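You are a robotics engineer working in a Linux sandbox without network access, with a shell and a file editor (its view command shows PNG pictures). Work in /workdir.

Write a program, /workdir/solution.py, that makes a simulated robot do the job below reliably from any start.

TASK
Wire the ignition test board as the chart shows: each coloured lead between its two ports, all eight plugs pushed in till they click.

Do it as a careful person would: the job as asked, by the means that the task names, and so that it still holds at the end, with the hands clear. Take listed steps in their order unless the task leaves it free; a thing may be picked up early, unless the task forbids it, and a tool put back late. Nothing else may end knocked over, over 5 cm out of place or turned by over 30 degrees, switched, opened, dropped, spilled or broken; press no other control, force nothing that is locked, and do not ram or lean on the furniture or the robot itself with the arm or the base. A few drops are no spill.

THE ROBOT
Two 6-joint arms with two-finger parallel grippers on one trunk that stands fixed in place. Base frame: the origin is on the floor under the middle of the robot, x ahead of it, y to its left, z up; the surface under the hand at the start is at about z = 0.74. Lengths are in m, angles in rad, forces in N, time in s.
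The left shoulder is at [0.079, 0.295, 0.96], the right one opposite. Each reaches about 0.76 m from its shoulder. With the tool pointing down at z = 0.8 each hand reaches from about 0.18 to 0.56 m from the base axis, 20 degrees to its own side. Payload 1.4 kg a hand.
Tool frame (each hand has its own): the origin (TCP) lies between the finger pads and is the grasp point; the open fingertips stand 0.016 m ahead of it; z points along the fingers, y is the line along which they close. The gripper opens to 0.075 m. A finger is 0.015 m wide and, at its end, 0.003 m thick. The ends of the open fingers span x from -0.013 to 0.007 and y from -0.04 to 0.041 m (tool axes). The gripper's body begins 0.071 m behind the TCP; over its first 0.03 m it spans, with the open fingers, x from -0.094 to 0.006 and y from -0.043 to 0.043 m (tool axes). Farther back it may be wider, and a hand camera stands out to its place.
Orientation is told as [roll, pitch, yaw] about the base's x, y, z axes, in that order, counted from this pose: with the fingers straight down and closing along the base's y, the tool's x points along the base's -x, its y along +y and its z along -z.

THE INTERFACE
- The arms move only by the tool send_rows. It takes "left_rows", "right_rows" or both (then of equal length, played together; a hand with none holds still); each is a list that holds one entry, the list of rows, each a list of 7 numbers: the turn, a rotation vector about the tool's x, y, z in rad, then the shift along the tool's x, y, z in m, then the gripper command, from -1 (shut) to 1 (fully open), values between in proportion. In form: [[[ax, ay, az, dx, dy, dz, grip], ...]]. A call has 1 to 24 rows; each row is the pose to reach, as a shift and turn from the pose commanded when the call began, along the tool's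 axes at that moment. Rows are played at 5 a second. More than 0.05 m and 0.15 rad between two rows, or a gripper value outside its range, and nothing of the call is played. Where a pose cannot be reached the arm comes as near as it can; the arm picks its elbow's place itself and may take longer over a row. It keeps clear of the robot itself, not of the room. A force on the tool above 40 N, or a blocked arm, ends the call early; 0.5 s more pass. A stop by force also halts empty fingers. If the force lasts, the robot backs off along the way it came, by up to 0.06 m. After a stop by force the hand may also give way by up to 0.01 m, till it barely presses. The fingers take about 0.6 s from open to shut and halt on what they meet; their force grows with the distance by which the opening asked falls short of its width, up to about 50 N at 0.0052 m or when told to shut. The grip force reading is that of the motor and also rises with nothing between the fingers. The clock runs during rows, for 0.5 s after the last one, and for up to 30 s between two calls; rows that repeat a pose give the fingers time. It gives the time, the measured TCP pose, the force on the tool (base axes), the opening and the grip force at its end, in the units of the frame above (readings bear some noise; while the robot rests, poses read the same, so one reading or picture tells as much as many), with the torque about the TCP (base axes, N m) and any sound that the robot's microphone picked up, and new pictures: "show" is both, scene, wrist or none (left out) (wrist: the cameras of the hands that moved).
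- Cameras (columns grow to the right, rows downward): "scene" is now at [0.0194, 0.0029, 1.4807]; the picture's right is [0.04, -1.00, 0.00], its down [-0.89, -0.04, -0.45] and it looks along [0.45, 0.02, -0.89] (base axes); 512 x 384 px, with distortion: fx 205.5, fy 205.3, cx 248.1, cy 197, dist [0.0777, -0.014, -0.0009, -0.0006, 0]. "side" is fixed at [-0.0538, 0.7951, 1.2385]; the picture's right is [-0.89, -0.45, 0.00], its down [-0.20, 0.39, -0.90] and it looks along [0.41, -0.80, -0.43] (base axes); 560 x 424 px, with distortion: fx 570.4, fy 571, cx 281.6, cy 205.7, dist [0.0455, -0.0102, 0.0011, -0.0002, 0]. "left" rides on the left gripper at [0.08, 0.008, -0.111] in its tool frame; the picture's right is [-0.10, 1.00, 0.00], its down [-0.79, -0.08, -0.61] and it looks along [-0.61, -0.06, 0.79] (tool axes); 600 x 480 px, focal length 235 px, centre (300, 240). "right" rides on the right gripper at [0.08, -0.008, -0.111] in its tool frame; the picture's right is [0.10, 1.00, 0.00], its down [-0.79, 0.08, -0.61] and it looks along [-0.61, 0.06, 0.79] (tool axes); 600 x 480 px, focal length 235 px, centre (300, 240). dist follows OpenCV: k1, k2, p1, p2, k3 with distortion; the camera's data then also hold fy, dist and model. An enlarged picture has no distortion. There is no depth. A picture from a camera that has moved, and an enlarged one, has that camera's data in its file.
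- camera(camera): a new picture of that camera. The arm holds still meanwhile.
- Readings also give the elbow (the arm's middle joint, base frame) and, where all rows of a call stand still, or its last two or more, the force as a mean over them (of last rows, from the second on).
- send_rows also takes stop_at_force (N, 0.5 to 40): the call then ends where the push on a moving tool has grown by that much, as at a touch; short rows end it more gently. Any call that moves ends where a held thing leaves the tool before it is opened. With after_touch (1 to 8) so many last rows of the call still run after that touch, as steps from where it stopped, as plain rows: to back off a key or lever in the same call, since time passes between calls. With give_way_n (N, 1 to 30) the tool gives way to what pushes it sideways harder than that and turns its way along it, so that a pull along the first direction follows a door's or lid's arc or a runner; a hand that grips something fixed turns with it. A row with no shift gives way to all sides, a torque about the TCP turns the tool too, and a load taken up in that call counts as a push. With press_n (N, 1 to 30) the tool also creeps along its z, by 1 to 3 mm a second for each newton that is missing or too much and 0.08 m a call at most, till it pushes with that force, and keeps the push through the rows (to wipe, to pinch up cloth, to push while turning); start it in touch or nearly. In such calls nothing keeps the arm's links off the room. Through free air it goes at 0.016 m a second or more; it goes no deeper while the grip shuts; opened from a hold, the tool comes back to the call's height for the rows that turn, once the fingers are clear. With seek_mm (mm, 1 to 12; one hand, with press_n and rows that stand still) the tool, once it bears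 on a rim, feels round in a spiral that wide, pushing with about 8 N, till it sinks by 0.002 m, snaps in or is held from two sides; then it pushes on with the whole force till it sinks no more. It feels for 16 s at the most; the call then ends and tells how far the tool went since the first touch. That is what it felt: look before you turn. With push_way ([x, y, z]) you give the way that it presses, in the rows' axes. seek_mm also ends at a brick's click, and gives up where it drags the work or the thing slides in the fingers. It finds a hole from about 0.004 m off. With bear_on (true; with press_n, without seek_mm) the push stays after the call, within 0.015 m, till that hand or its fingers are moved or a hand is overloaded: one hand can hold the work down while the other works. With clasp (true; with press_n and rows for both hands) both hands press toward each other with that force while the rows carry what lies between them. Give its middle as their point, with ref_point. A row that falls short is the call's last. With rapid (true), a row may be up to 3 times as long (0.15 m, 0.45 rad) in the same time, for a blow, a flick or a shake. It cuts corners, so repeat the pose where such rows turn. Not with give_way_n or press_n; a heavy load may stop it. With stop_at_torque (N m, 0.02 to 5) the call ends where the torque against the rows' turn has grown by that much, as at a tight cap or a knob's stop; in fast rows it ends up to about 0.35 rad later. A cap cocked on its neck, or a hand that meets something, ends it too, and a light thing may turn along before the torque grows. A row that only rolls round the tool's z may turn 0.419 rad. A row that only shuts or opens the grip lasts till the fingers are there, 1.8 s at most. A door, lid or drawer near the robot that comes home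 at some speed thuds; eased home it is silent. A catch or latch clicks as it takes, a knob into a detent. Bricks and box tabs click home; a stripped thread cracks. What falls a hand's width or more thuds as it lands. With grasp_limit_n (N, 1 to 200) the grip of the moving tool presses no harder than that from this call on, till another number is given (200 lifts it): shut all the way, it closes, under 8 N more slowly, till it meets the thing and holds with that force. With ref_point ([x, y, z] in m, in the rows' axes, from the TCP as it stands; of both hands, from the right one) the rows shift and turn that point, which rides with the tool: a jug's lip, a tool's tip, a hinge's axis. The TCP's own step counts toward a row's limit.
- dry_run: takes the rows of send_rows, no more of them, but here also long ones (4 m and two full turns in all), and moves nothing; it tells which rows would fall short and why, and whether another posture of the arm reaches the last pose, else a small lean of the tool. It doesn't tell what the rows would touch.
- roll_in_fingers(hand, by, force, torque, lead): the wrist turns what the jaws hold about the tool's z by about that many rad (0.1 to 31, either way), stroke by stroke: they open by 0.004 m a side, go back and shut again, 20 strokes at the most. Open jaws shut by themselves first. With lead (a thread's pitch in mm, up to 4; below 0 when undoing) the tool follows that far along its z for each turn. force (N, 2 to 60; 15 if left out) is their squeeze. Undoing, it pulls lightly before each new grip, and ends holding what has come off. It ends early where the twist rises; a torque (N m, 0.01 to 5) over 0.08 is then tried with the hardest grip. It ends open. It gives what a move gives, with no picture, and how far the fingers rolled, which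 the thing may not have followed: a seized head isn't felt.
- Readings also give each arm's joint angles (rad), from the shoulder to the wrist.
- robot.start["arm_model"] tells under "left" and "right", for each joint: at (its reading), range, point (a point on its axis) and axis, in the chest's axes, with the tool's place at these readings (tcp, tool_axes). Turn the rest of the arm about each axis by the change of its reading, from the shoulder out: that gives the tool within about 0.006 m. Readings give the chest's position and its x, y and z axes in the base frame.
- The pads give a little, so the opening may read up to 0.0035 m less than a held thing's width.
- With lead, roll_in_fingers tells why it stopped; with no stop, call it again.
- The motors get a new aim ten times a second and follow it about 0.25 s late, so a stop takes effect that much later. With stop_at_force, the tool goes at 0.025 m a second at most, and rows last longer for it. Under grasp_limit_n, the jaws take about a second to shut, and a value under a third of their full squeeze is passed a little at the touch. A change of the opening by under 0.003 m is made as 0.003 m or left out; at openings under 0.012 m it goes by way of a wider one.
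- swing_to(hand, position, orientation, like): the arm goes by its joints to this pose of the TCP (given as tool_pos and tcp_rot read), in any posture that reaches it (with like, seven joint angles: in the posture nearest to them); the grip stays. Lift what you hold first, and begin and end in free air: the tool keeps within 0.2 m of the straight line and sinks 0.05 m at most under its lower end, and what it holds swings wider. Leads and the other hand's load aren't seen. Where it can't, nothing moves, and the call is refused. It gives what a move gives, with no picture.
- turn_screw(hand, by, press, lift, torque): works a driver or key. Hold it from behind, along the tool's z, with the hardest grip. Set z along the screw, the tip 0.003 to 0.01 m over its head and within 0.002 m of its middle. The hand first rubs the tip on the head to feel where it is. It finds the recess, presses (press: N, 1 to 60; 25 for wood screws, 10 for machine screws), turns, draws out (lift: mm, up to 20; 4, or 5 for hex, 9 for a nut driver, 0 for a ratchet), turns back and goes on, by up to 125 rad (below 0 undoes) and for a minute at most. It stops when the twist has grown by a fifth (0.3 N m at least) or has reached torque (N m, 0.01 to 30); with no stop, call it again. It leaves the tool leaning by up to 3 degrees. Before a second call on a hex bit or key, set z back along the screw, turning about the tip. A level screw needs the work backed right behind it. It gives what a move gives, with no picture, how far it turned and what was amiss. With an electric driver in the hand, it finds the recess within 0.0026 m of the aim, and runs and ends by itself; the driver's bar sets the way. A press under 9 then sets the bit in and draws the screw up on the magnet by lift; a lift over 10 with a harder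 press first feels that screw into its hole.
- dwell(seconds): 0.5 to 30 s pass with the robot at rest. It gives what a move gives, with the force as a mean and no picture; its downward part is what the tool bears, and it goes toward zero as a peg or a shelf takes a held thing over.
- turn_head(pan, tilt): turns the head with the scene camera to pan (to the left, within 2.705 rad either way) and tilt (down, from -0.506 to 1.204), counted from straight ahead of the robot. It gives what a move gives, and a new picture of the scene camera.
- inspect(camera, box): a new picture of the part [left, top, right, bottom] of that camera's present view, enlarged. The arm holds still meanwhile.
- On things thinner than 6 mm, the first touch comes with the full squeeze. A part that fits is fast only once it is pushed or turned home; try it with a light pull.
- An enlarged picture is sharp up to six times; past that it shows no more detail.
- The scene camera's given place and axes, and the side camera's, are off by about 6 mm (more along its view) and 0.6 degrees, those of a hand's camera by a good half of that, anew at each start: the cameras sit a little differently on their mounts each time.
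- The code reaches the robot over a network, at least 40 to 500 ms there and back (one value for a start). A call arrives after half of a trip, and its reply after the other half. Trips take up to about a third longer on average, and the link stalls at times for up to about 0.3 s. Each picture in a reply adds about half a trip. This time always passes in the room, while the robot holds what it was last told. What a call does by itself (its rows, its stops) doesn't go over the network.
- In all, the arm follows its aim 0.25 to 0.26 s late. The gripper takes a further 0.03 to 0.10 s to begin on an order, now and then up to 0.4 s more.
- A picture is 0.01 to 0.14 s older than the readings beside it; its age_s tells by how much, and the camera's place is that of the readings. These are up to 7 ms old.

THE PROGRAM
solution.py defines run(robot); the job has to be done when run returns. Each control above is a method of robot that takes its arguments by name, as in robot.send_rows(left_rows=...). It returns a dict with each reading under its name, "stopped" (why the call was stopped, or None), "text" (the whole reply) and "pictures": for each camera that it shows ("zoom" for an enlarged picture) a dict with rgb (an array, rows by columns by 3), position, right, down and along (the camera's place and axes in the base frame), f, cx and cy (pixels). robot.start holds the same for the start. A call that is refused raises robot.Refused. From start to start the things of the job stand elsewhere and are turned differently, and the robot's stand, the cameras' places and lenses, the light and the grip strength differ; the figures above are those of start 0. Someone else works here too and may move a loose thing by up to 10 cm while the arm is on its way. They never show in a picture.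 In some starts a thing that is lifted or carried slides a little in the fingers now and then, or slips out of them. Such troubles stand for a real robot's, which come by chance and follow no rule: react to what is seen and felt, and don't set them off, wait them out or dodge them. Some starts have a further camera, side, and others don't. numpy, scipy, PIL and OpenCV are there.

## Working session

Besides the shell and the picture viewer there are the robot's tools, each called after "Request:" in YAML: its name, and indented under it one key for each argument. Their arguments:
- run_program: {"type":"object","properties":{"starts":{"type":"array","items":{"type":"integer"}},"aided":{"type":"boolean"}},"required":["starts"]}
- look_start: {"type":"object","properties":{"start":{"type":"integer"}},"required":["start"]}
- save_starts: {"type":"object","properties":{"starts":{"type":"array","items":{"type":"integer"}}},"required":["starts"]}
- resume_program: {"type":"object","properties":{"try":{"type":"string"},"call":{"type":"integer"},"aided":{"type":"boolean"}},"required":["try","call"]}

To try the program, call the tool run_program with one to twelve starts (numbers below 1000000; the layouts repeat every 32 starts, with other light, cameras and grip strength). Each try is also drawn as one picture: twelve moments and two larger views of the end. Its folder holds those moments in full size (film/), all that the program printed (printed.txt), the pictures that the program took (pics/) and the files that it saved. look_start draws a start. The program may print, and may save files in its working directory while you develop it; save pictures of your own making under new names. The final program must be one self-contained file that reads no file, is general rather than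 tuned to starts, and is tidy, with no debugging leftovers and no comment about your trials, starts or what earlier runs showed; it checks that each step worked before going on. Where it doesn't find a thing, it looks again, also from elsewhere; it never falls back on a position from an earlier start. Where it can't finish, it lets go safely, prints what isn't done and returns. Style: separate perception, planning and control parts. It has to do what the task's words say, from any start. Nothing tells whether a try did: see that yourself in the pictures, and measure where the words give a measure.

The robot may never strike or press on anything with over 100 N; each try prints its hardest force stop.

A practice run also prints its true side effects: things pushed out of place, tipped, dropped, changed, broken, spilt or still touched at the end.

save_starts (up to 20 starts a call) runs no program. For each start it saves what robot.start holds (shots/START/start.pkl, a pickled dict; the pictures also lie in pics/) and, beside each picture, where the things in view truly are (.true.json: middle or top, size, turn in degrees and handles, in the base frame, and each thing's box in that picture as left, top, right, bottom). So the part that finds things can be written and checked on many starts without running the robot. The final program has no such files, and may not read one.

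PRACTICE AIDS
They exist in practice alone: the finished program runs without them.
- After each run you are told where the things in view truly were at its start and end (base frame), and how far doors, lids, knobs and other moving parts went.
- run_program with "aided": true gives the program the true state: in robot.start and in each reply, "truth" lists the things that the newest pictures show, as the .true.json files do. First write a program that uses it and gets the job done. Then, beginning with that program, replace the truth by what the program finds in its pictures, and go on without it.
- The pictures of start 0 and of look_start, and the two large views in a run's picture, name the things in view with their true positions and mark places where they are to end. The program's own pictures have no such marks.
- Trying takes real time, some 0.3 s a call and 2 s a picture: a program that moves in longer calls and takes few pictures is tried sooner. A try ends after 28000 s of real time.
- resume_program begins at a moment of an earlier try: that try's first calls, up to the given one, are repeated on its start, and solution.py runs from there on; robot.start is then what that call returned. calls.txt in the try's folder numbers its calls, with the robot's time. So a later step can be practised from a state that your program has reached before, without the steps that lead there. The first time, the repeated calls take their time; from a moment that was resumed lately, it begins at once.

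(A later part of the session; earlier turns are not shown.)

```bash
cd /workdir && wc -l src/*.py dev/harness.py && cat dev/build.sh && cat src/a_head.py src/b_board.py
```

```text
  124 src/a_head.py
  351 src/b_board.py
  257 src/c_plug.py
  172 src/d_plan.py
  161 src/e_arm.py
  276 src/f_job.py
   91 dev/harness.py
 1432 total
#!/bin/bash
# build.sh final | build.sh dev [RESUME] [LIMIT]
cd /workdir
if [ "$1" = final ]; then cat src/*.py > solution.py; else
(cat src/*.py; echo; echo "RESUME=${2:-None}; LIMIT=${3:-10**9}"; cat dev/harness.py) > solution.py; fi
python3 -c "import ast;ast.parse(open('/workdir/solution.py').read())"
"""Wire the ignition test board as its chart shows.

The head camera reads the chart and finds the board and the leads.  One plug at a time
is then taken under the eye of a hand camera, stood upright over its port, steered into
the hole by the board's printing and pushed straight down till it clicks.
"""
import copy
from collections import namedtuple

import cv2
import numpy as np
from scipy.optimize import least_squares
from scipy.spatial.transform import Rotation

MM = 0.001
UP = np.array([0.0, 0.0, 1.0])
TABLE_Z = 0.74

# The board's own frame: origin in the mouth of port 3, x to its back, y to its left.
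PORT_Y = {"A": 0.2234, "B": 0.1853, "C": 0.1472, "1": 0.076, "2": 0.038, "3": 0.0,
          "4": -0.038, "5": -0.076, "D": -0.145, "E": -0.222}
PORT_HEIGHT, PLATE_HEIGHT = 0.040, 0.014
PLATE_FRONT, PLATE_BACK, PLATE_SIDE, BLOCK_FRONT = -0.040, 0.178, 0.27, -0.017
LETTER_X, LABEL_X = 0.021, -0.0275
LABEL_Y = (0.205, 0.185, 0.160, 0.062, 0.035, 0.005, -0.03, -0.06, -0.147, -0.208, -0.234)

# A plug's pin, body and cable boot as (distance ahead of the body's face, radius).
PIN_LENGTH, BODY_LENGTH, BODY_RADIUS = 0.014, 0.0237, 0.006
PLUG_PARTS = [np.array(part) * MM for part in (
    [(0, 1.75), (12, 1.75), (13.4, 1.15), (14, 0.4)],
    [(-26.8, 3.7), (-25.8, 5.1), (-23.7, 6), (-0.8, 6), (0, 5.3)],
    [(-34, 2.9), (-26.8, 3.7)])]
COLOURS = ("red", "white", "yellow", "green")

# The hand, in its tool frame.  It holds a plug aslant, with the pin leaning to the side
# of the camera, which so looks squarely at the plug.
LEAN = np.radians(35)
PIN_WAY = np.array([np.cos(LEAN), 0.0, np.sin(LEAN)])
CAMERA_WAY = np.array([np.sin(LEAN), 0.0, -np.cos(LEAN)])
FINGERTIP = np.array([0.005, 0.0, 0.016])
GRIP_POINT = np.array([0.002, 0.0, 0.013])
GRIP_BEHIND_FACE = 0.015
FULL_OPENING, PICK_OPENING = 0.075, 0.021
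JOINT_STIFFNESS = np.array([80.0, 80.0, 80.0, 10.0, 10.0, 10.0])


class Setback(Exception):
    """A step did not work out; the job may try it again."""


# ======================================================================================
# Geometry
# ======================================================================================

def unit(v):
    v = np.asarray(v, float)
    return v / np.maximum(np.linalg.norm(v, axis=-1, keepdims=True), 1e-12)


def turn(rotation_vector):
    return cv2.Rodrigues(np.array(rotation_vector, float))[0]


def turn_vector(rotation):
    return Rotation.from_matrix(rotation).as_rotvec()


def pose(rotation, position):
    result = np.eye(4)
    result[:3, :3], result[:3, 3] = rotation, position
    return result


def inverse(frame):
    return pose(frame[:3, :3].T, -frame[:3, :3].T @ frame[:3, 3])


def apply(frame, points):
    return np.asarray(points, float) @ frame[:3, :3].T + frame[:3, 3]


def shifted(frame, shift):
    return pose(frame[:3, :3], frame[:3, 3] + shift)


def twist(change, pivot):
    """The motion that turns by change[:3] about the pivot and shifts by change[3:]."""
    rotation = turn(change[:3])
    return pose(rotation, pivot + change[3:6] - rotation @ pivot)


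def across(axis):
    """Two unit vectors square to the axis and to each other."""
    first = unit(np.cross(axis, np.eye(3)[np.argmin(np.abs(axis))]))
    return first, np.cross(axis, first)


def grid(xs, ys, z=0.0):
    x, y = np.meshgrid(xs, ys, indexing="ij")
    return np.stack([x, y, np.full_like(x, z)], -1)


def ramp(value, low, high):
    return np.clip((value - low) / (high - low), 0, 1)


class Plug(namedtuple("Plug", "face axis")):
    """Where a plug's body ends and its pin begins, and the way the pin points."""

    def at(self, ahead):
        return self.face + ahead * self.axis

    @property
    def tip(self):
        return self.at(PIN_LENGTH)

    @property
    def middle(self):
        return self.at(-BODY_LENGTH / 2)

    def moved(self, frame):
        return Plug(apply(frame, self.face), self.axis @ frame[:3, :3].T)


# ======================================================================================
# Perception
# ======================================================================================

class View:
    """A picture and the camera that took it."""

    def __init__(self, picture):
        axes = np.c_[picture["right"], picture["down"], picture["along"]]
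        self.pose = pose(Rotation.from_matrix(axes).as_matrix(), picture["position"])
        self.rgb = np.asarray(picture["rgb"], np.float32)
        self.grey = self.rgb.mean(-1)
        self.size = np.array(self.grey.shape[::-1])
        self.focal = np.array([picture["f"], picture.get("fy") or picture["f"]], float)
        self.centre = np.array([picture["cx"], picture["cy"]], float)
        self.distortion = picture.get("dist")

    @property
    def eye(self):
        return self.pose[:3, 3]

    def moved(self, frame):
        view = copy.copy(self)
        view.pose = frame @ self.pose
        return view

    def depth(self, points):
        return (points - self.eye) @ self.pose[:3, 2]

    def pixels_per_metre(self, point):
        return self.focal[0] / max(self.depth(point), 0.03)

    def project(self, points):
        local = (points - self.eye) @ self.pose[:3, :3]
        flat = local[..., :2] / np.maximum(local[..., 2:], 1e-3)
        if self.distortion is not None:
            k1, k2, p1, p2, k3 = self.distortion
            x, y = flat[..., :1], flat[..., 1:]
            r2 = np.minimum(x * x + y * y, 4.0)
            flat = flat * (1 + r2 * (k1 + r2 * (k2 + r2 * k3))) + np.concatenate(
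                [2 * p1 * x * y + p2 * (r2 + 2 * x * x), p1 * (r2 + 2 * y * y) + 2 * p2 * x * y], -1)
        return flat * self.focal + self.centre

    def ray(self, pixel):
        return unit(self.pose[:3, :3] @ np.r_[(pixel - self.centre) / self.focal, 1.0])

    def on_level(self, pixel, z):
        ray = self.ray(pixel)
        return self.eye + ray * (z - self.eye[2]) / ray[2]

    def border(self, point):
        """How many pixels inside the picture a point shows."""
        pixel = self.project(point)
        return min(*pixel, *(self.size - pixel))

    def sample(self, image, points, quality=cv2.INTER_LINEAR):
        """The image's values at a two-dimensional array of points; zero outside it."""
        pixels = np.clip(self.project(points) - 0.5, -9, 9999).astype(np.float32)
        return cv2.remap(image, pixels[..., 0], pixels[..., 1], quality)

    def box(self, points, most=6.0):
        """The part of the picture to enlarge so that it shows all these points."""
        pixels = self.project(np.reshape(points, (-1, 3)))
        low, high = pixels.min(0), pixels.max(0)
        size = self.size * np.clip(((high - low) / self.size).max(), 1 / most, 1)
        corner = np.clip((low + high - size) / 2, 0, self.size - size)
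        return [float(v) for v in (*corner, *(corner + size))]


def best_index(scores):
    return np.array(np.unravel_index(np.argmax(scores), scores.shape))


def summit(scores):
    """The best score's place as (column, row), between pixels; None at the edge."""
    row, col = best_index(scores)
    if not (0 < row < scores.shape[0] - 1 and 0 < col < scores.shape[1] - 1):
        return None
    w = scores[row - 1:row + 2, col - 1:col + 2].astype(float)
    mixed = (w[2, 2] + w[0, 0] - w[0, 2] - w[2, 0]) / 4
    curve = np.array([[w[1, 2] + w[1, 0] - 2 * w[1, 1], mixed],
                      [mixed, w[2, 1] + w[0, 1] - 2 * w[1, 1]]])
    if np.linalg.det(curve) <= 0:
        return None
    slope = np.array([w[1, 2] - w[1, 0], w[2, 1] - w[0, 1]]) / 2
    return np.array([col, row]) - np.clip(np.linalg.solve(curve, slope), -1, 1)


# ---- The board -----------------------------------------------------------------------

def board_frame(x, y, yaw):
    return pose(turn(yaw * UP), [x, y, TABLE_Z + PORT_HEIGHT])


def spot_board(view):
    """The board's rough frame, from its black unit on its pale plate; None if unseen."""
    step = 4 * MM
    xs, ys = np.arange(0.15, 0.95, step), np.arange(-0.7, 0.7, step)
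    local = grid(np.arange(-0.085, 0.17, step), np.arange(-0.26, 0.26, step))
    model = np.where(local[..., 0] < PLATE_FRONT - 0.008, 0.4, 1.0).astype(np.float32)
    model[(np.abs(local[..., 0] - 0.038) < 0.057) & (np.abs(local[..., 1]) < 0.094)] = 0
    best_score, best = 0.6, None
    for yaw in np.radians(np.arange(-30, 31, 3)):
        plan = grid(xs, ys, TABLE_Z + PORT_HEIGHT - 0.01) @ turn(yaw * UP).T
        scores = cv2.matchTemplate(view.sample(view.grey, plan), model, cv2.TM_CCOEFF_NORMED)
        if scores.max() > best_score:
            origin = plan[tuple(best_index(scores))] - turn(yaw * UP) @ local[0, 0]
            best_score, best = scores.max(), board_frame(*origin[:2], yaw)
    return best


def hole_scores(view, frame, name, reach, step):
    """How much each place round a port's nominal one looks like its open hole."""
    radius = np.linalg.norm(grid(*[np.arange(-12, 13) * step] * 2), axis=-1)
    model = ramp(radius, 1.5 * MM, 2.6 * MM)
    if name.isdigit():
        model = model * (1 - ramp(radius, 2.6 * MM, 3.7 * MM))
    offsets = np.arange(-reach - 12, reach + 13) * step
    image = view.sample(view.grey, apply(frame, grid(offsets, PORT_Y[name] + offsets)), cv2.INTER_CUBIC)
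    return cv2.matchTemplate(image, model.astype(np.float32), cv2.TM_CCOEFF_NORMED)


def clearest(views, point):
    return max(views, key=lambda view: view.border(point))


def find_holes(views, frame):
    """For each port whose hole is seen, the view that shows it and its pixel there."""
    step, reach, slack = 0.5 * MM, 70, 20
    owner = {name: clearest(views, apply(frame, [0, y, 0])) for name, y in PORT_Y.items()}
    scores = {name: hole_scores(owner[name], frame, name, reach, step) for name in PORT_Y}
    spread = {name: cv2.dilate(s, np.ones((7, 19))) for name, s in scores.items()}
    options = []
    for slant in np.radians(np.arange(-2.4, 2.5, 0.6)):
        skew = {name: int(round(slant * y / step)) for name, y in PORT_Y.items()}
        total = sum(np.roll(spread[name], -skew[name], 0) for name in PORT_Y)[slack:-slack, slack:-slack]
        options.append((total.max(), best_index(total) + slack, skew))
    _, (row, col), skew = max(options, key=lambda option: option[0])
    holes = {}
    for name, y in PORT_Y.items():
        top, left = max(row + skew[name] - 7, 0), col - 13
        window = scores[name][top:top + 15, left:left + 27]
        peak = summit(window)
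        if peak is not None and window.max() > 0.6:
            offset = (peak[::-1] + (top, left) - reach) * step
            holes[name] = owner[name], owner[name].project(apply(frame, [offset[0], y + offset[1], 0]))
    return holes


Landmark = namedtuple("Landmark", "middle corners image")


class Board:
    """The test board: its place, its ports and the look of its printing."""

    def __init__(self, views, rough):
        holes = find_holes(views, rough)
        if len(holes) < len(PORT_Y):
            raise Setback("the board's ports were not all seen")
        eye = views[0].eye

        def misfit(x):
            error, frame = twist(x[3:], eye), board_frame(*x[:3])
            misses = [view.moved(error).project(apply(frame, [0, PORT_Y[name], 0])) - pixel
                      for name, (view, pixel) in holes.items()]
            return np.r_[np.ravel(misses) / 0.4, x[3:6] / 0.008, x[6:] / 0.007]

        fit = least_squares(misfit, np.r_[rough[:2, 3], turn_vector(rough[:3, :3])[2], np.zeros(6)])
        if np.abs(fit.fun).max() > 5:
            raise Setback("the board's ports do not line up")
        self.frame = board_frame(*fit.x[:3])
        self.scene_error = twist(fit.x[3:], eye)
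        self.top = self.frame[2, 3]
        self.ports = {name: view.moved(self.scene_error).on_level(pixel, self.top)
                      for name, (view, pixel) in holes.items()}
        views = [view.moved(self.scene_error) for view in views]
        patches = [(0, y, 0, 0.008, 0.010) for y in PORT_Y.values()]
        patches += [(LETTER_X, y, 0, 0.0115, 0.014) for y in PORT_Y.values()]
        patches += [(LABEL_X, y, PLATE_HEIGHT - PORT_HEIGHT, 0.0095, 0.017) for y in LABEL_Y]
        self.landmarks = [self._landmark(views, *patch) for patch in patches]

    def _landmark(self, views, x, y, z, half_x, half_y):
        xs, ys = (np.linspace(-half, half, int(half / (0.15 * MM))) for half in (half_x, half_y))
        points = self.point(grid(x + xs, y + ys, z))
        view = clearest(views, self.point([x, y, z]))
        return Landmark(self.point([x, y, z]), points[[0, 0, -1, -1], [0, -1, -1, 0]],
                        view.sample(view.grey, points, cv2.INTER_CUBIC))

    def point(self, local):
        return apply(self.frame, local)

    def local(self, points):
        return apply(inverse(self.frame), points)

    def ground(self, points):
        """The height of the table, the plate or the port blocks under these points."""
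        x, y, _ = np.moveaxis(self.local(points), -1, 0)
        on_plate = (x > PLATE_FRONT) & (x < PLATE_BACK) & (np.abs(y) < PLATE_SIDE)
        blocks = (np.abs(y) < 0.094) & (x < 0.093)
        for port_y in PORT_Y.values():
            blocks = blocks | ((np.abs(y - port_y) < 0.021) & (x < 0.034))
        return TABLE_Z + np.where(blocks & (x > BLOCK_FRONT), PORT_HEIGHT, on_plate * PLATE_HEIGHT)


def landmark_scores(view, landmark, reach):
    """Correlation of a landmark with the view, for shifts up to reach; None if unseen."""
    corners = view.project(landmark.corners) - 0.5
    if view.depth(landmark.corners).min() < 0.04 or cv2.contourArea(corners.astype(np.float32)) < 50:
        return None
    low, high = np.floor(corners.min(0)).astype(int), np.ceil(corners.max(0)).astype(int) + 1
    first, last = np.maximum(low - reach, 0), np.minimum(high + reach, view.size)
    if (last - first < high - low + 2).any():
        return None
    rows, cols = landmark.image.shape
    warp = cv2.getPerspectiveTransform(
        np.float32([[0, 0], [cols - 1, 0], [cols - 1, rows - 1], [0, rows - 1]]),
        np.float32((corners - low + 0.5) * 3 - 0.5))
    size = tuple(int(v) for v in high - low)
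    model, inside = (
        cv2.resize(cv2.warpPerspective(image, warp, (3 * size[0], 3 * size[1]), borderMode=mode),
                   size, interpolation=cv2.INTER_AREA)
        for image, mode in ((landmark.image, cv2.BORDER_REPLICATE),
                            (np.ones_like(landmark.image), cv2.BORDER_CONSTANT)))
    inside = (inside > 0.9).astype(np.float32)
    count = inside.sum()
    if count < 30:
        return None
    model = (model - (model * inside).sum() / count) * inside
    image = view.grey[first[1]:last[1], first[0]:last[0]]
    image = image - image.mean()
    total, squares = (cv2.matchTemplate(v, inside, cv2.TM_CCORR) for v in (image, image * image))
    contrast = np.sqrt(np.maximum(squares - total ** 2 / count, 0) + 9 * count)
    found = cv2.matchTemplate(image, model / np.linalg.norm(model), cv2.TM_CCORR) / contrast
    scores = np.zeros((2 * reach + 1, 2 * reach + 1), np.float32)
    left, top = first - low + reach
    scores[top:top + found.shape[0], left:left + found.shape[1]] = found
    return scores


def common_shift(view, board, reach):
    """The small turn of the camera that best brings the landmarks onto the picture."""
    maps = [landmark_scores(view, landmark, reach) for landmark in board.landmarks]
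    votes = [cv2.dilate(ramp(m, 0.55, 1), np.ones((13, 13))) for m in maps if m is not None]
    if not votes:
        return np.zeros(3)
    down, right = (best_index(cv2.GaussianBlur(sum(votes), (0, 0), 3)) - reach) / view.focal[0]
    return view.pose[:3, :3] @ np.array([down, -right, 0]) * 0.8


def register(view, board, rough):
    """The motion that puts a hand camera where the board shows it to be, or None."""
    change = np.zeros(6)
    if rough:
        change[:3] = common_shift(view, board, 56)
    stages = [(22, 4.0), (12, 2.0)] * rough + [(9, 1.2), (4, 0.6), (3, 0.4)]
    for reach, spread in stages:
        placed, points, pixels = view.moved(twist(change, view.eye)), [], []
        for landmark in board.landmarks:
            scores = landmark_scores(placed, landmark, reach)
            peak = None if scores is None or scores.max() < 0.65 else summit(scores)
            if peak is not None:
                points.append(landmark.middle)
                pixels.append(placed.project(landmark.middle) + peak - reach)
        if len(points) < 4:
            return None
        points, pixels = np.array(points), np.array(pixels)

        def misses(x):
            return view.moved(twist(x, view.eye)).project(points) - pixels

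        for scale in (3 * spread, 1.5 * spread, spread):
            weights = 1 / scale / (1 + (misses(change) ** 2).sum(1, keepdims=True) / (2 * scale) ** 2)
            change = least_squares(
                lambda x: np.r_[(misses(x) * weights).ravel(), x[:3] / 0.06, x[3:] / 0.012],
                change, method="lm").x
    agreeing = (np.linalg.norm(misses(change), axis=1) < 1.0).sum()
    if agreeing < max(6, 0.6 * len(points)) or np.linalg.norm(change[3:]) > 0.05:
        return None
    return twist(change, view.eye)


# ---- Colours and the chart -----------------------------------------------------------

def colour_map(rgb, colour):
    """From 0 to 1, how much each pixel looks like a lead of this colour."""
    r, g, b = np.moveaxis(cv2.GaussianBlur(rgb, (0, 0), 0.7), -1, 0)
    if colour == "red":
        return ramp((r - np.maximum(g, b)) / (r + 20), 0.2, 0.42) * ramp((g - b) / (r + 20), 0.3, 0.18)
    if colour == "green":
        return ramp((g - np.maximum(r, b)) / (g + 20), 0.04, 0.2)
    if colour == "yellow":
        return ramp((np.minimum(r, g) - b) / (g + 20), 0.3, 0.52) * ramp(g / (r + 1), 0.6, 0.72)
    mat = (b > 1.2 * r) & (b > g) & (b > 35)
    level = np.median(g[mat]) if mat.mean() > 0.03 else 0.5 * np.percentile(g, 95)
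    least, most = np.minimum(np.minimum(r, g), b), np.maximum(np.maximum(r, g), b)
    return ramp(least / level, 1.1, 1.55) * ramp(least / (most + 1), 0.62, 0.76)


def square_chart(view):
    """The wiring diagram seen square on, with its black box at a fixed place."""
    light = view.rgb.max(-1)
    dark = (light < 0.48 * np.percentile(light, 85)).astype(np.uint8)
    solid = cv2.morphologyEx(cv2.morphologyEx(dark, cv2.MORPH_OPEN, np.ones((3, 3))),
                             cv2.MORPH_CLOSE, np.ones((5, 5)))
    for outline in cv2.findContours(solid, cv2.RETR_LIST, cv2.CHAIN_APPROX_NONE)[0]:
        hull = cv2.convexHull(outline)[:, 0]
        left, top, width, height = cv2.boundingRect(hull)
        if min(left, top, *(view.size - (left + width, top + height))) < 3:
            continue
        if width < view.size[0] / 8 or not 1.1 < width / height < 2.6:
            continue
        corners = [hull[np.argmax(hull @ way)] for way in ([-1, -1], [1, -1], [1, 1], [-1, 1])]
        warp = cv2.getPerspectiveTransform(np.float32(corners),
                                           np.float32([[220, 0], [420, 0], [420, 150], [220, 150]]))
        yield cv2.warpPerspective(view.rgb, warp, (640, 200), flags=cv2.INTER_CUBIC)


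def port_columns(chart):
    """The columns of the diagram's large port letters, from left to right."""
    grey = chart.mean(-1)
    ink = grey < 0.55 * np.percentile(grey, 80)
    ink[:, 224:416] = ~ink[:, 224:416]
    ink[:, 212:224] = ink[:, 416:426] = False
    strokes = cv2.morphologyEx(ink[48:120].astype(np.uint8), cv2.MORPH_OPEN, np.ones((3, 3)))
    _, _, stats, _ = cv2.connectedComponentsWithStats(strokes)
    columns = np.sort([left + width // 2 for left, top, width, height, _ in stats[1:]
                       if top > 0 and top + height < 72 and height > 25 and 12 < width < 45])
    return [*columns[columns < 220][-3:], *columns[(columns > 220) & (columns < 420)], *columns[columns > 420][:2]]


def wire_colour(strip):
    """The colour of the drawn wire that runs down through this strip, or None."""
    for colour in ("red", "yellow", "green"):
        if colour_map(strip, colour).mean() > 0.08:
            return colour
    shade = strip.mean((0, 2))
    return "white" if shade.min() < 0.85 * np.median(shade) else None


def read_chart(view):
    """For each wired port, the colour that the chart gives it."""
    for chart in square_chart(view):
        columns = port_columns(chart)
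        if len(columns) == len(PORT_Y):
            wires = {name: wire_colour(chart[162:182, max(col - 17, 0):col + 18])
                     for name, col in zip(PORT_Y, columns)}
            if all(list(wires.values()).count(colour) == 2 for colour in COLOURS):
                return {name: colour for name, colour in wires.items() if colour}
    raise Setback("the chart could not be read")
```

```bash
cd /workdir && cat src/c_plug.py src/d_plan.py
```

```text
# ---- Plugs ---------------------------------------------------------------------------

# Probes round a plug's outline, in mm: ahead of its face, to the side, and beyond the
# rim that shows when it is seen aslant.  Those inside should bear its colour.
PROBES_INSIDE = np.array(
    [(s, t, 0) for s in (-1.5, -6, -12, -18, -22.5) for t in (-4.8, -2.4, 0, 2.4, 4.8)]
    + [(-1.2, t, 4.5) for t in (-2.5, 2.5)] + [(s, 0, 0) for s in (-27, -30, -33, -36, -39, -42)])
PROBES_OUTSIDE = np.array(
    [(s, t, 0) for s in (-2, -7, -12, -17, -22) for t in (-7.3, 7.3)]
    + [(s, t, 5.5) for s in (1.4, 4) for t in (-3.5, 3.5)] + [(s, 0, 6) for s in (17, 20)]
    + [(s, t, -3) for s in (-29, -35) for t in (-5.5, 5.5)])
PLAN_STEP = 0.7 * MM


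def pointing(heading, dip):
    return np.stack([np.cos(dip) * np.cos(heading), np.cos(dip) * np.sin(heading), -np.sin(dip)], -1)


def resting_height(dip):
    """The height of a plug's middle when it lies on its body or leans on its pin."""
    half = BODY_LENGTH / 2
    return np.maximum(BODY_RADIUS * np.cos(dip) + half * np.abs(np.sin(dip)), (half + PIN_LENGTH) * np.sin(dip))


def colour_scores(view, tint, middles, axes):
    """How well plugs with these middles and axes cover the coloured pixels, up to 1."""
    rays = unit(middles - view.eye)
    sideways = unit(np.cross(axes, rays))
    beyond = np.cross(rays, sideways) * np.abs((axes * rays).sum(1, keepdims=True))
    ways = np.stack([axes, sideways, beyond], 1) * MM
    faces = (middles + axes * BODY_LENGTH / 2)[:, None]
    inside, outside = (view.sample(tint, faces + probes @ ways).mean(1)
                       for probes in (PROBES_INSIDE, PROBES_OUTSIDE))
    return inside - outside


def match_colour(view, tint, middle, spread, distance_cost, headings, dips):
    """The plug near this middle that best explains the coloured pixels, and its score.

    spread holds the uncertainty across and along the line of sight; distance_cost(middles,
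    dips) tells what speaks against a place.
    """
    tint = cv2.GaussianBlur(tint, (0, 0), max(0.5, 0.6 * MM * view.pixels_per_metre(middle)))
    ray = unit(middle - view.eye)
    ways = np.array([*across(ray), ray])

    def rate(trials):
        middles = middle + trials[:, :3] @ ways
        scores = colour_scores(view, tint, middles, pointing(trials[:, 3], trials[:, 4]))
        return scores - distance_cost(middles, trials[:, 4]) - 0.2 * ramp(-trials[:, 4], 0.05, 0.5)

    random = np.random.default_rng(0)
    trials = np.c_[random.normal(size=(4000, 3)) * (spread[0], spread[0], spread[1]),
                   random.uniform(*headings, 4000), random.uniform(*dips, 4000)]
    jitter = np.array([1.5 * MM, 1.5 * MM, spread[1] / 2, 0.15, 0.2])
    for _ in range(12):
        elite = trials[np.argsort(-rate(trials))[:25]]
        trials = np.r_[elite, np.repeat(elite, 16, 0) + random.normal(size=(400, 5)) * jitter]
        jitter *= 0.8
    best = elite[:1]
    axis = pointing(*best[0, 3:])
    return Plug(middle + best[0, :3] @ ways + axis * BODY_LENGTH / 2, axis), rate(best)[0]


def thick_spots(mask):
    """The cells in the middle of each blob that is about as thick as a plug's body."""
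    depth = cv2.distanceTransform(mask, cv2.DIST_L2, 5) * PLAN_STEP
    count, labels, stats, middles = cv2.connectedComponentsWithStats((depth > 3.9 * MM).astype(np.uint8))
    return [np.round(middles[k, ::-1]).astype(int) for k in range(1, count)
            if 4 < stats[k, cv2.CC_STAT_AREA] and depth[labels == k].max() < 11 * MM]


Sighting = namedtuple("Sighting", "plug score strand")


def find_plugs(views, board, colour, plan, flat):
    """The plugs of a colour that lie within this plan of the table, the likeliest first.

    flat tells that they are expected to lie level.  Plugs joined by a stretch of cable
    that nothing covers have the same strand.
    """
    tints = [colour_map(view.rgb, colour) for view in views]
    mask = (np.max([view.sample(tint, plan) for view, tint in zip(views, tints)], 0) > 0.5).astype(np.uint8)
    if colour == "white":
        mask[board.ground(plan) > TABLE_Z] = 0
    strands = cv2.connectedComponents(mask)[1]
    sightings = []
    for cell in thick_spots(mask):
        spot = plan[tuple(cell)]
        view = clearest(views, spot)
        middle = view.on_level(view.project(spot), board.ground(spot) + 0.011)

        def afloat(middles, dips):
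            lift = middles[:, 2] - board.ground(middles) - resting_height(dips)
            return 0.05 * np.log1p((lift / 0.004) ** 2) + (0.2 if flat else 0.01) * np.abs(dips)

        plug, score = match_colour(view, tints[views.index(view)], middle, (1.5 * MM, 6 * MM),
                                   afloat, (-np.pi, np.pi), (-0.1, 1.3))
        if score > 0.45:
            sightings.append(Sighting(plug, score, strands[tuple(cell)]))
    sightings.sort(key=lambda s: -s.score)
    return [s for k, s in enumerate(sightings)
            if all(np.linalg.norm(s.plug.middle - t.plug.middle) > 0.03 for t in sightings[:k])]


def plug_outline(view, plug, held):
    """Points on the plug's outline in this view, their normals in the picture and weights."""
    angles = np.linspace(0, 2 * np.pi, 72, endpoint=False)[:, None]
    first, second = across(plug.axis)
    ring = np.cos(angles) * first + np.sin(angles) * second
    hulls = []
    for part in PLUG_PARTS:
        points = (plug.at(part[:, :1])[:, None] + part[:, 1, None, None] * ring).reshape(-1, 3)
        pixels = view.project(points).astype(np.float32)
        order = cv2.convexHull(pixels, clockwise=False, returnPoints=False)[:, 0]
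        hulls.append((points[np.r_[order, order[0]]], pixels[np.r_[order, order[0]]]))
    gap = max(0.7 * MM * view.pixels_per_metre(plug.face), 1.0)
    outline = []
    for k, (points, pixels) in enumerate(hulls):
        length = np.r_[0, np.cumsum(np.linalg.norm(np.diff(pixels, axis=0), axis=1))]
        stations = np.arange(0, length[-1], gap)

        def along(values, ahead=0.0):
            return np.stack([np.interp((stations + ahead) % length[-1], length, v) for v in values.T], -1)

        free = np.ones(len(stations), bool)
        for _, other in hulls[:k] + hulls[k + 1:]:
            free &= [cv2.pointPolygonTest(other, (float(u), float(v)), True) < -gap / 2 for u, v in along(pixels)]
        normals = unit(along(pixels, 0.3 * gap) - along(pixels, -0.3 * gap)) @ [[0, -1], [1, 0]]
        outline.append((along(points)[free], normals[free], np.full(free.sum(), 0.6 if k == 0 else 1.0)))
    points, normals, weights = (np.concatenate(values) for values in zip(*outline))
    if held:
        offsets = points - plug.face
        aside = np.abs(offsets @ unit(np.cross(plug.axis, plug.face - view.eye)))
        weights = weights * ((offsets @ plug.axis > -6 * MM) | (aside < 4.2 * MM))
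    return points[weights > 0], normals[weights > 0], weights[weights > 0]


def nearest_edges(image, pixels, normals, reach):
    """Along each normal, the offset of the clearest edge within reach, and its contrast."""
    offsets = np.arange(-reach - 1, reach + 1.01, 0.5)
    probes = (pixels[:, None] + offsets[:, None] * normals[:, None] - 0.5).astype(np.float32)
    values = cv2.remap(image, probes[..., 0], probes[..., 1], cv2.INTER_LINEAR, borderMode=cv2.BORDER_REPLICATE)
    contrast, offsets = np.linalg.norm(values[:, 2:] - values[:, :-2], axis=-1), offsets[1:-1]
    before, here, after = contrast[:, :-2], contrast[:, 1:-1], contrast[:, 2:]
    merit = here * np.exp(-0.5 * (offsets[1:-1] / reach) ** 2) * (here >= before) * (here >= after)
    best = np.arange(len(pixels)), merit.argmax(1)
    bend = np.minimum(before[best] - 2 * here[best] + after[best], -1e-6)
    between = np.clip(0.5 * (before[best] - after[best]) / bend, -1, 1)
    return offsets[1:-1][best[1]] + 0.5 * between, here[best] * (merit[best] > 0)


def match_edges(view, plug, doubts, held=False, reaches=(2.0, 1.2, 0.7, 0.4, 0.3)):
    """Fit the plug's outline to the picture's edges; also gives the share that lies on one.

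    doubts(plug) tells, in standard deviations, how far a fit is from what else is known.
    """
    image = cv2.GaussianBlur(view.rgb, (0, 0), 0.9)
    for reach in reaches:
        start, scale = plug, view.pixels_per_metre(plug.face) * MM
        points, normals, weights = plug_outline(view, start, held)
        pixels = view.project(points)
        offsets, contrast = nearest_edges(image, pixels, normals, max(reach * scale, 2.0))
        edges = pixels + offsets[:, None] * normals
        weights = weights * ramp(contrast, 2.5, 12) * ((pixels > 3) & (pixels < view.size - 3)).all(1)
        ways, floor = np.array(across(start.axis)), 0.08 + 0.3 / scale

        def motion(x):
            return twist(np.r_[x[:2] @ ways, x[2:]], start.face)

        def misses(x):
            return ((view.project(apply(motion(x), points)) - edges) * normals).sum(1) / scale

        def misfit(x, trust):
            return np.r_[misses(x) * trust, doubts(start.moved(motion(x)))]

        change = np.zeros(5)
        for k in range(6):
            spread = max(reach / 2 / 1.5 ** k, floor)
            trust = weights / (1 + (misses(change) / spread) ** 2) / (2 * spread)
            now = misfit(change, trust)
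            slopes = np.stack([(misfit(change + h, trust) - now) / 1e-6 for h in np.eye(5) * 1e-6], 1)
            change = change - np.linalg.lstsq(slopes, now, rcond=None)[0]
        plug = start.moved(motion(change))
    return plug, np.mean((np.abs(misses(change)) < 2 * floor) & (weights > 0.15))


def measure_plug(view, colour, guess, spread, slack):
    """The plug near a guess in a hand camera's enlarged picture, or None.

    spread is the guess's uncertainty across and along the line of sight, slack in angle.
    """
    ray = unit(guess.middle - view.eye)
    heading, dip = np.arctan2(guess.axis[1], guess.axis[0]), np.arcsin(-guess.axis[2])
    swing = min(slack / max(np.cos(dip), 0.1), np.pi)

    def astray(middles, _):
        return 0.03 * np.log1p(((middles - guess.middle) @ ray / spread[1]) ** 2)

    def doubts(plug):
        return np.r_[(plug.middle - guess.middle) @ ray / spread[1], (plug.axis - guess.axis) / slack,
                     (plug.middle - guess.middle) / 0.05]

    found, score = match_colour(view, colour_map(view.rgb, colour), guess.middle, spread, astray,
                                (heading - swing, heading + swing), (dip - slack, dip + slack))
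    if score < 0.35:
        found = guess
    flat = unit(found.axis - ray * (found.axis @ ray))
    axes = [found.axis] + [unit(flat + ray * (guess.axis @ ray + lean)) for lean in (-slack / 2, slack / 2)]
    fits = [match_edges(view, Plug(found.middle + axis * BODY_LENGTH / 2, axis), doubts) for axis in axes]
    plug, share = max(fits, key=lambda fit: fit[1])
    return plug if share > (0.4 if score > 0.35 else 0.6) else None


def measure_held(view, tool, guess, middle_y):
    """The plug between the fingers, in the tool frame, with the share of its outline found."""
    view = view.moved(inverse(tool))

    def doubts(plug):
        grip = plug.at(-GRIP_BEHIND_FACE)
        return np.r_[(grip[1] - middle_y) / 0.001, plug.axis[1] / 0.03,
                     (grip - guess.at(-GRIP_BEHIND_FACE)) / 0.003, (plug.axis - guess.axis) / 0.12]

    best = match_edges(view, guess, doubts, True, (1.0, 0.6, 0.4, 0.3))
    for slide, swivel in ((0, 0), (3, 0), (-3, 0), (0, 0.25), (0, -0.25), (6, 0), (-6, 0), (9, 0)):
        if best[1] > 0.75:
            break
        start = guess.moved(twist(np.r_[0, swivel, 0, slide * MM * guess.axis], guess.at(-GRIP_BEHIND_FACE)))
        best = max(best, match_edges(view, start, doubts, True), key=lambda fit: fit[1])
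    return best


# ---- The hand's own fingers ----------------------------------------------------------

def fingertips(opening):
    return FINGERTIP + np.outer([-1, 1], [0, opening / 2 + 1.2 * MM, 0])


def measure_fingers(view, tool, opening):
    """How far the open fingertips are from where the camera should see them, or None."""
    view, tips, seen = view.moved(inverse(tool)), fingertips(opening), []
    step = 0.1 * MM
    window = grid(np.arange(-100, 101) * step, np.arange(-100, 101) * step)[..., :2] @ [-PIN_WAY, [0, 1, 0]]
    for tip in tips:
        image = cv2.GaussianBlur(view.sample(view.grey, tip + window), (0, 0), 1.5)
        back, finger = np.median(image[:10]), np.percentile(image[-20:], 10)
        _, labels = cv2.connectedComponents((image < (back + finger) / 2).astype(np.uint8))
        if back < finger + 25 or not labels[-1].any():
            return None
        rows, cols = np.nonzero(labels == np.bincount(labels[-1][labels[-1] > 0]).argmax())
        if not 10 < rows.min() < 185:
            return None
        seen.append(view.project(tip + window[rows.min(), int(round(cols[rows < rows.min() + 10].mean()))]))
    fit = least_squares(lambda x: (view.project(tips + x) - seen).ravel(), np.zeros(3))
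    return fit.x if np.abs(fit.fun).max() < 5 and np.linalg.norm(fit.x) < 0.012 else None


# ======================================================================================
# Planning
# ======================================================================================

class Chain:
    """The kinematics of one arm, from the robot's own model of it."""

    def __init__(self, model, chest):
        self.joints = [k for k, axis in enumerate(model["axis"]) if np.any(axis)]
        self.home, self.limits, points, axes = (
            np.array(model[key], float)[self.joints] for key in ("at", "range", "point", "axis"))
        self.points, self.axes = apply(chest, points), unit(axes) @ chest[:3, :3].T
        self.tool = chest @ pose(Rotation.from_matrix(np.transpose(model["tool_axes"])).as_matrix(), model["tcp"])

    def forward(self, angles):
        """The tool's pose, and each joint's point and axis."""
        motion, points, axes = np.eye(4), [], []
        for point, axis, angle in zip(self.points, self.axes, angles - self.home):
            points.append(apply(motion, point))
            axes.append(motion[:3, :3] @ axis)
            motion = motion @ twist(np.r_[axis * angle, 0, 0, 0], point)
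        return motion @ self.tool, np.array(points), np.array(axes)

    def tool_at(self, angles):
        return self.forward(angles)[0]

    def jacobian(self, angles, tool_point):
        """How a point that rides with the tool moves with each joint."""
        tool, points, axes = self.forward(angles)
        return np.cross(axes, apply(tool, tool_point) - points).T

    def solve(self, goal, angles):
        """The joint angles nearest to these that reach the goal, and what is left over."""
        for _ in range(25):
            tool, points, axes = self.forward(angles)
            miss = np.r_[goal[:3, 3] - tool[:3, 3], 0.2 * turn_vector(goal[:3, :3] @ tool[:3, :3].T)]
            if np.linalg.norm(miss) < 1e-5:
                break
            slopes = np.r_[np.cross(axes, tool[:3, 3] - points).T, 0.2 * axes.T]
            step = np.linalg.solve(slopes.T @ slopes + 1e-4 * np.eye(len(angles)), slopes.T @ miss)
            angles = np.clip(angles + step * min(1, 0.5 / max(np.abs(step).max(), 1e-9)), *self.limits.T)
        return angles, np.linalg.norm(miss)

    def ease(self, goal):
        """How far the joints stay from their stops and the elbow from straight; < 0 if out of reach."""
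        angles, miss = self.solve(goal, self.home)
        if miss > 1e-3:
            return -miss
        shoulder, elbow, wrist = self.forward(angles)[1][1:4]
        bend = np.arccos(np.clip(unit(elbow - shoulder) @ unit(wrist - elbow), -1, 1))
        return min(*(angles - self.limits[:, 0]), *(self.limits[:, 1] - angles), max(bend - 0.3, 0))

    def path(self, start, goal, tool_point, stride):
        """Poses that take a point of the tool straight, turning as the joints would."""
        first, last = self.solve(start, self.home)[0], self.solve(goal, self.home)[0]
        ends = apply(start, tool_point), apply(goal, tool_point)
        rests = [turn_vector(end[:3, :3] @ self.tool_at(q)[:3, :3].T) for end, q in ((start, first), (goal, last))]
        count = max(1, int(np.linalg.norm(ends[1] - ends[0]) / stride))
        while True:
            poses = []
            for share in np.linspace(0, 1, count + 1):
                rotation = (turn(rests[0] + share * (rests[1] - rests[0]))
                            @ self.tool_at(first + share * (last - first))[:3, :3])
                poses.append(pose(rotation, ends[0] + share * (ends[1] - ends[0]) - rotation @ tool_point))
            worst = max(row_share(a, b, stride) for a, b in zip(poses, poses[1:]))
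            if worst <= 1:
                return poses[1:]
            count = max(count + 1, int(count * worst))


def row_share(first, second, stride):
    """The step between two poses as a share of what one row may take."""
    step = inverse(first) @ second
    return max(np.linalg.norm(step[:3, 3]) / stride, np.linalg.norm(turn_vector(step[:3, :3])) / 0.14)


def hand_turn(axis, camera_side):
    """The tool's rotation for a plug along this axis, with the camera to that side of it."""
    side = unit(camera_side - axis * (camera_side @ axis))
    return np.c_[axis, side, np.cross(axis, side)] @ np.array([PIN_WAY, CAMERA_WAY, np.cross(PIN_WAY, CAMERA_WAY)])


def grasp_pose(plug, camera_side, grip_point):
    rotation = hand_turn(plug.axis, camera_side)
    return pose(rotation, plug.at(-GRIP_BEHIND_FACE) - rotation @ grip_point)


def upright_pose(held, camera_side, tip):
    """The tool's pose that stands the held plug upright with its tip at this point."""
    rotation = hand_turn(-UP, camera_side)
    aside = np.cross(rotation @ held.axis, -UP)
    rotation = turn(unit(aside) * np.arcsin(min(np.linalg.norm(aside), 1))) @ rotation
    return pose(rotation, tip - rotation @ held.tip)


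USUAL_HOLD = Plug(GRIP_POINT + GRIP_BEHIND_FACE * PIN_WAY, PIN_WAY)
HAND_BULK = np.array(
    [(x, y, z) for x, z in ((-0.094, -0.086), (0.006, -0.071), (-0.08, -0.2), (-0.01, -0.2)) for y in (-0.043, 0.043)]
    + [(x, y, z) for x in (0.06, 0.1) for y in (-0.03, 0.03) for z in (-0.09, -0.135)]
    + [(x, y, -0.03) for x in (-0.05, 0.006) for y in (-0.028, 0.028)])
FINGER_ENDS = np.array([(x, y, z) for x, z in ((0.005, 0.016), (-0.002, 0.016), (-0.013, 0.005))
                        for y in (-0.012, 0.012)])


def headroom(board, tool):
    """The least height of the hand's bulk and of its fingertips over what is under them."""
    bulk, ends = apply(tool, HAND_BULK), apply(tool, FINGER_ENDS)
    x, y, _ = board.local(bulk).T
    cluttered = (np.abs(y) > PLATE_SIDE + 0.04) | (x > 0.03)
    floor = np.where(cluttered, TABLE_Z + 0.08, board.ground(bulk))
    return (bulk[:, 2] - floor).min(), (ends[:, 2] - board.ground(ends)).min()


def plan_grasp(chain, board, plug):
    """The cost of the best way to take a plug and the side its camera is on; None if none."""
    above = unit(UP - plug.axis * (UP @ plug.axis))
    best = None
    for roll in np.radians([0, 6, -6, 12, -12, 20, -20, 30, -30, 45, -45, 60, -60, 80, -80, 110, -110, 150, -150]):
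        side = turn(plug.axis * roll) @ above
        tool = grasp_pose(plug, side, GRIP_POINT)
        bulk, ends = headroom(board, tool)
        cost = 0.6 * abs(roll) + 3 * ramp(-bulk, -0.015, -0.002) + 600 * max(0.001 - ends, 0)
        if bulk < 0.002 or ends < -0.0035 or (best and cost > best[0]):
            continue
        ease = min(chain.ease(tool), chain.ease(shifted(tool, 0.05 * side)))
        cost += 4 * ramp(-ease, -0.3, 0) ** 2
        if ease > 0.04 and not (best and cost > best[0]):
            best = cost, side
    return best


def plan_stand(chain, board, port):
    """The cost of the best way to hold a plug over a port and the side its camera is on."""
    options = []
    for yaw in np.radians([0, 12, -12, 24, -24, 36, -36]):
        side = turn(yaw * UP) @ -board.frame[:3, 0]
        ease = min(chain.ease(upright_pose(USUAL_HOLD, side, board.ports[port] + height * UP))
                   for height in (-0.045, 0.03))
        askew = np.arccos(side[:2] @ unit((chain.points[0] - board.ports[port])[:2]))
        if ease > 0.05:
            options.append((0.6 * abs(yaw) + askew ** 2 + 4 * ramp(-ease, -0.4, 0) ** 2, side))
    return min(options, key=lambda option: option[0], default=None)


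Move = namedtuple("Move", "cost hand colour plug grasp_side port stand_side")


def plan_move(chains, board, colour, plugs, ports, failures):
    """The best way to bring one of these plugs of a lead to one of its open ports, or None.

    With both ends loose, the other one should be left trailing well away from the port.
    """
    moves = []
    for hand, chain in chains.items():
        stands = {port: plan_stand(chain, board, port) for port in ports}
        for plug in plugs:
            grasp = plan_grasp(chain, board, plug)
            for port, stand in stands.items():
                if grasp is None or stand is None:
                    continue
                cost = grasp[0] + stand[0] + 1.5 * sum(
                    (h, c) == (hand, colour) and np.linalg.norm(p.middle - plug.middle) < 0.05
                    for h, c, p in failures)
                for other in plugs:
                    if other is not plug:
                        length = np.linalg.norm(other.middle - plug.middle)
                        span = np.linalg.norm((other.middle - board.ports[port])[:2])
                        cost += 30 * max(length - 0.06 - span, 0)
                moves.append(Move(cost, hand, colour, plug, grasp[1], port, stand[1]))
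    return min(moves, key=lambda move: move.cost, default=None)
```

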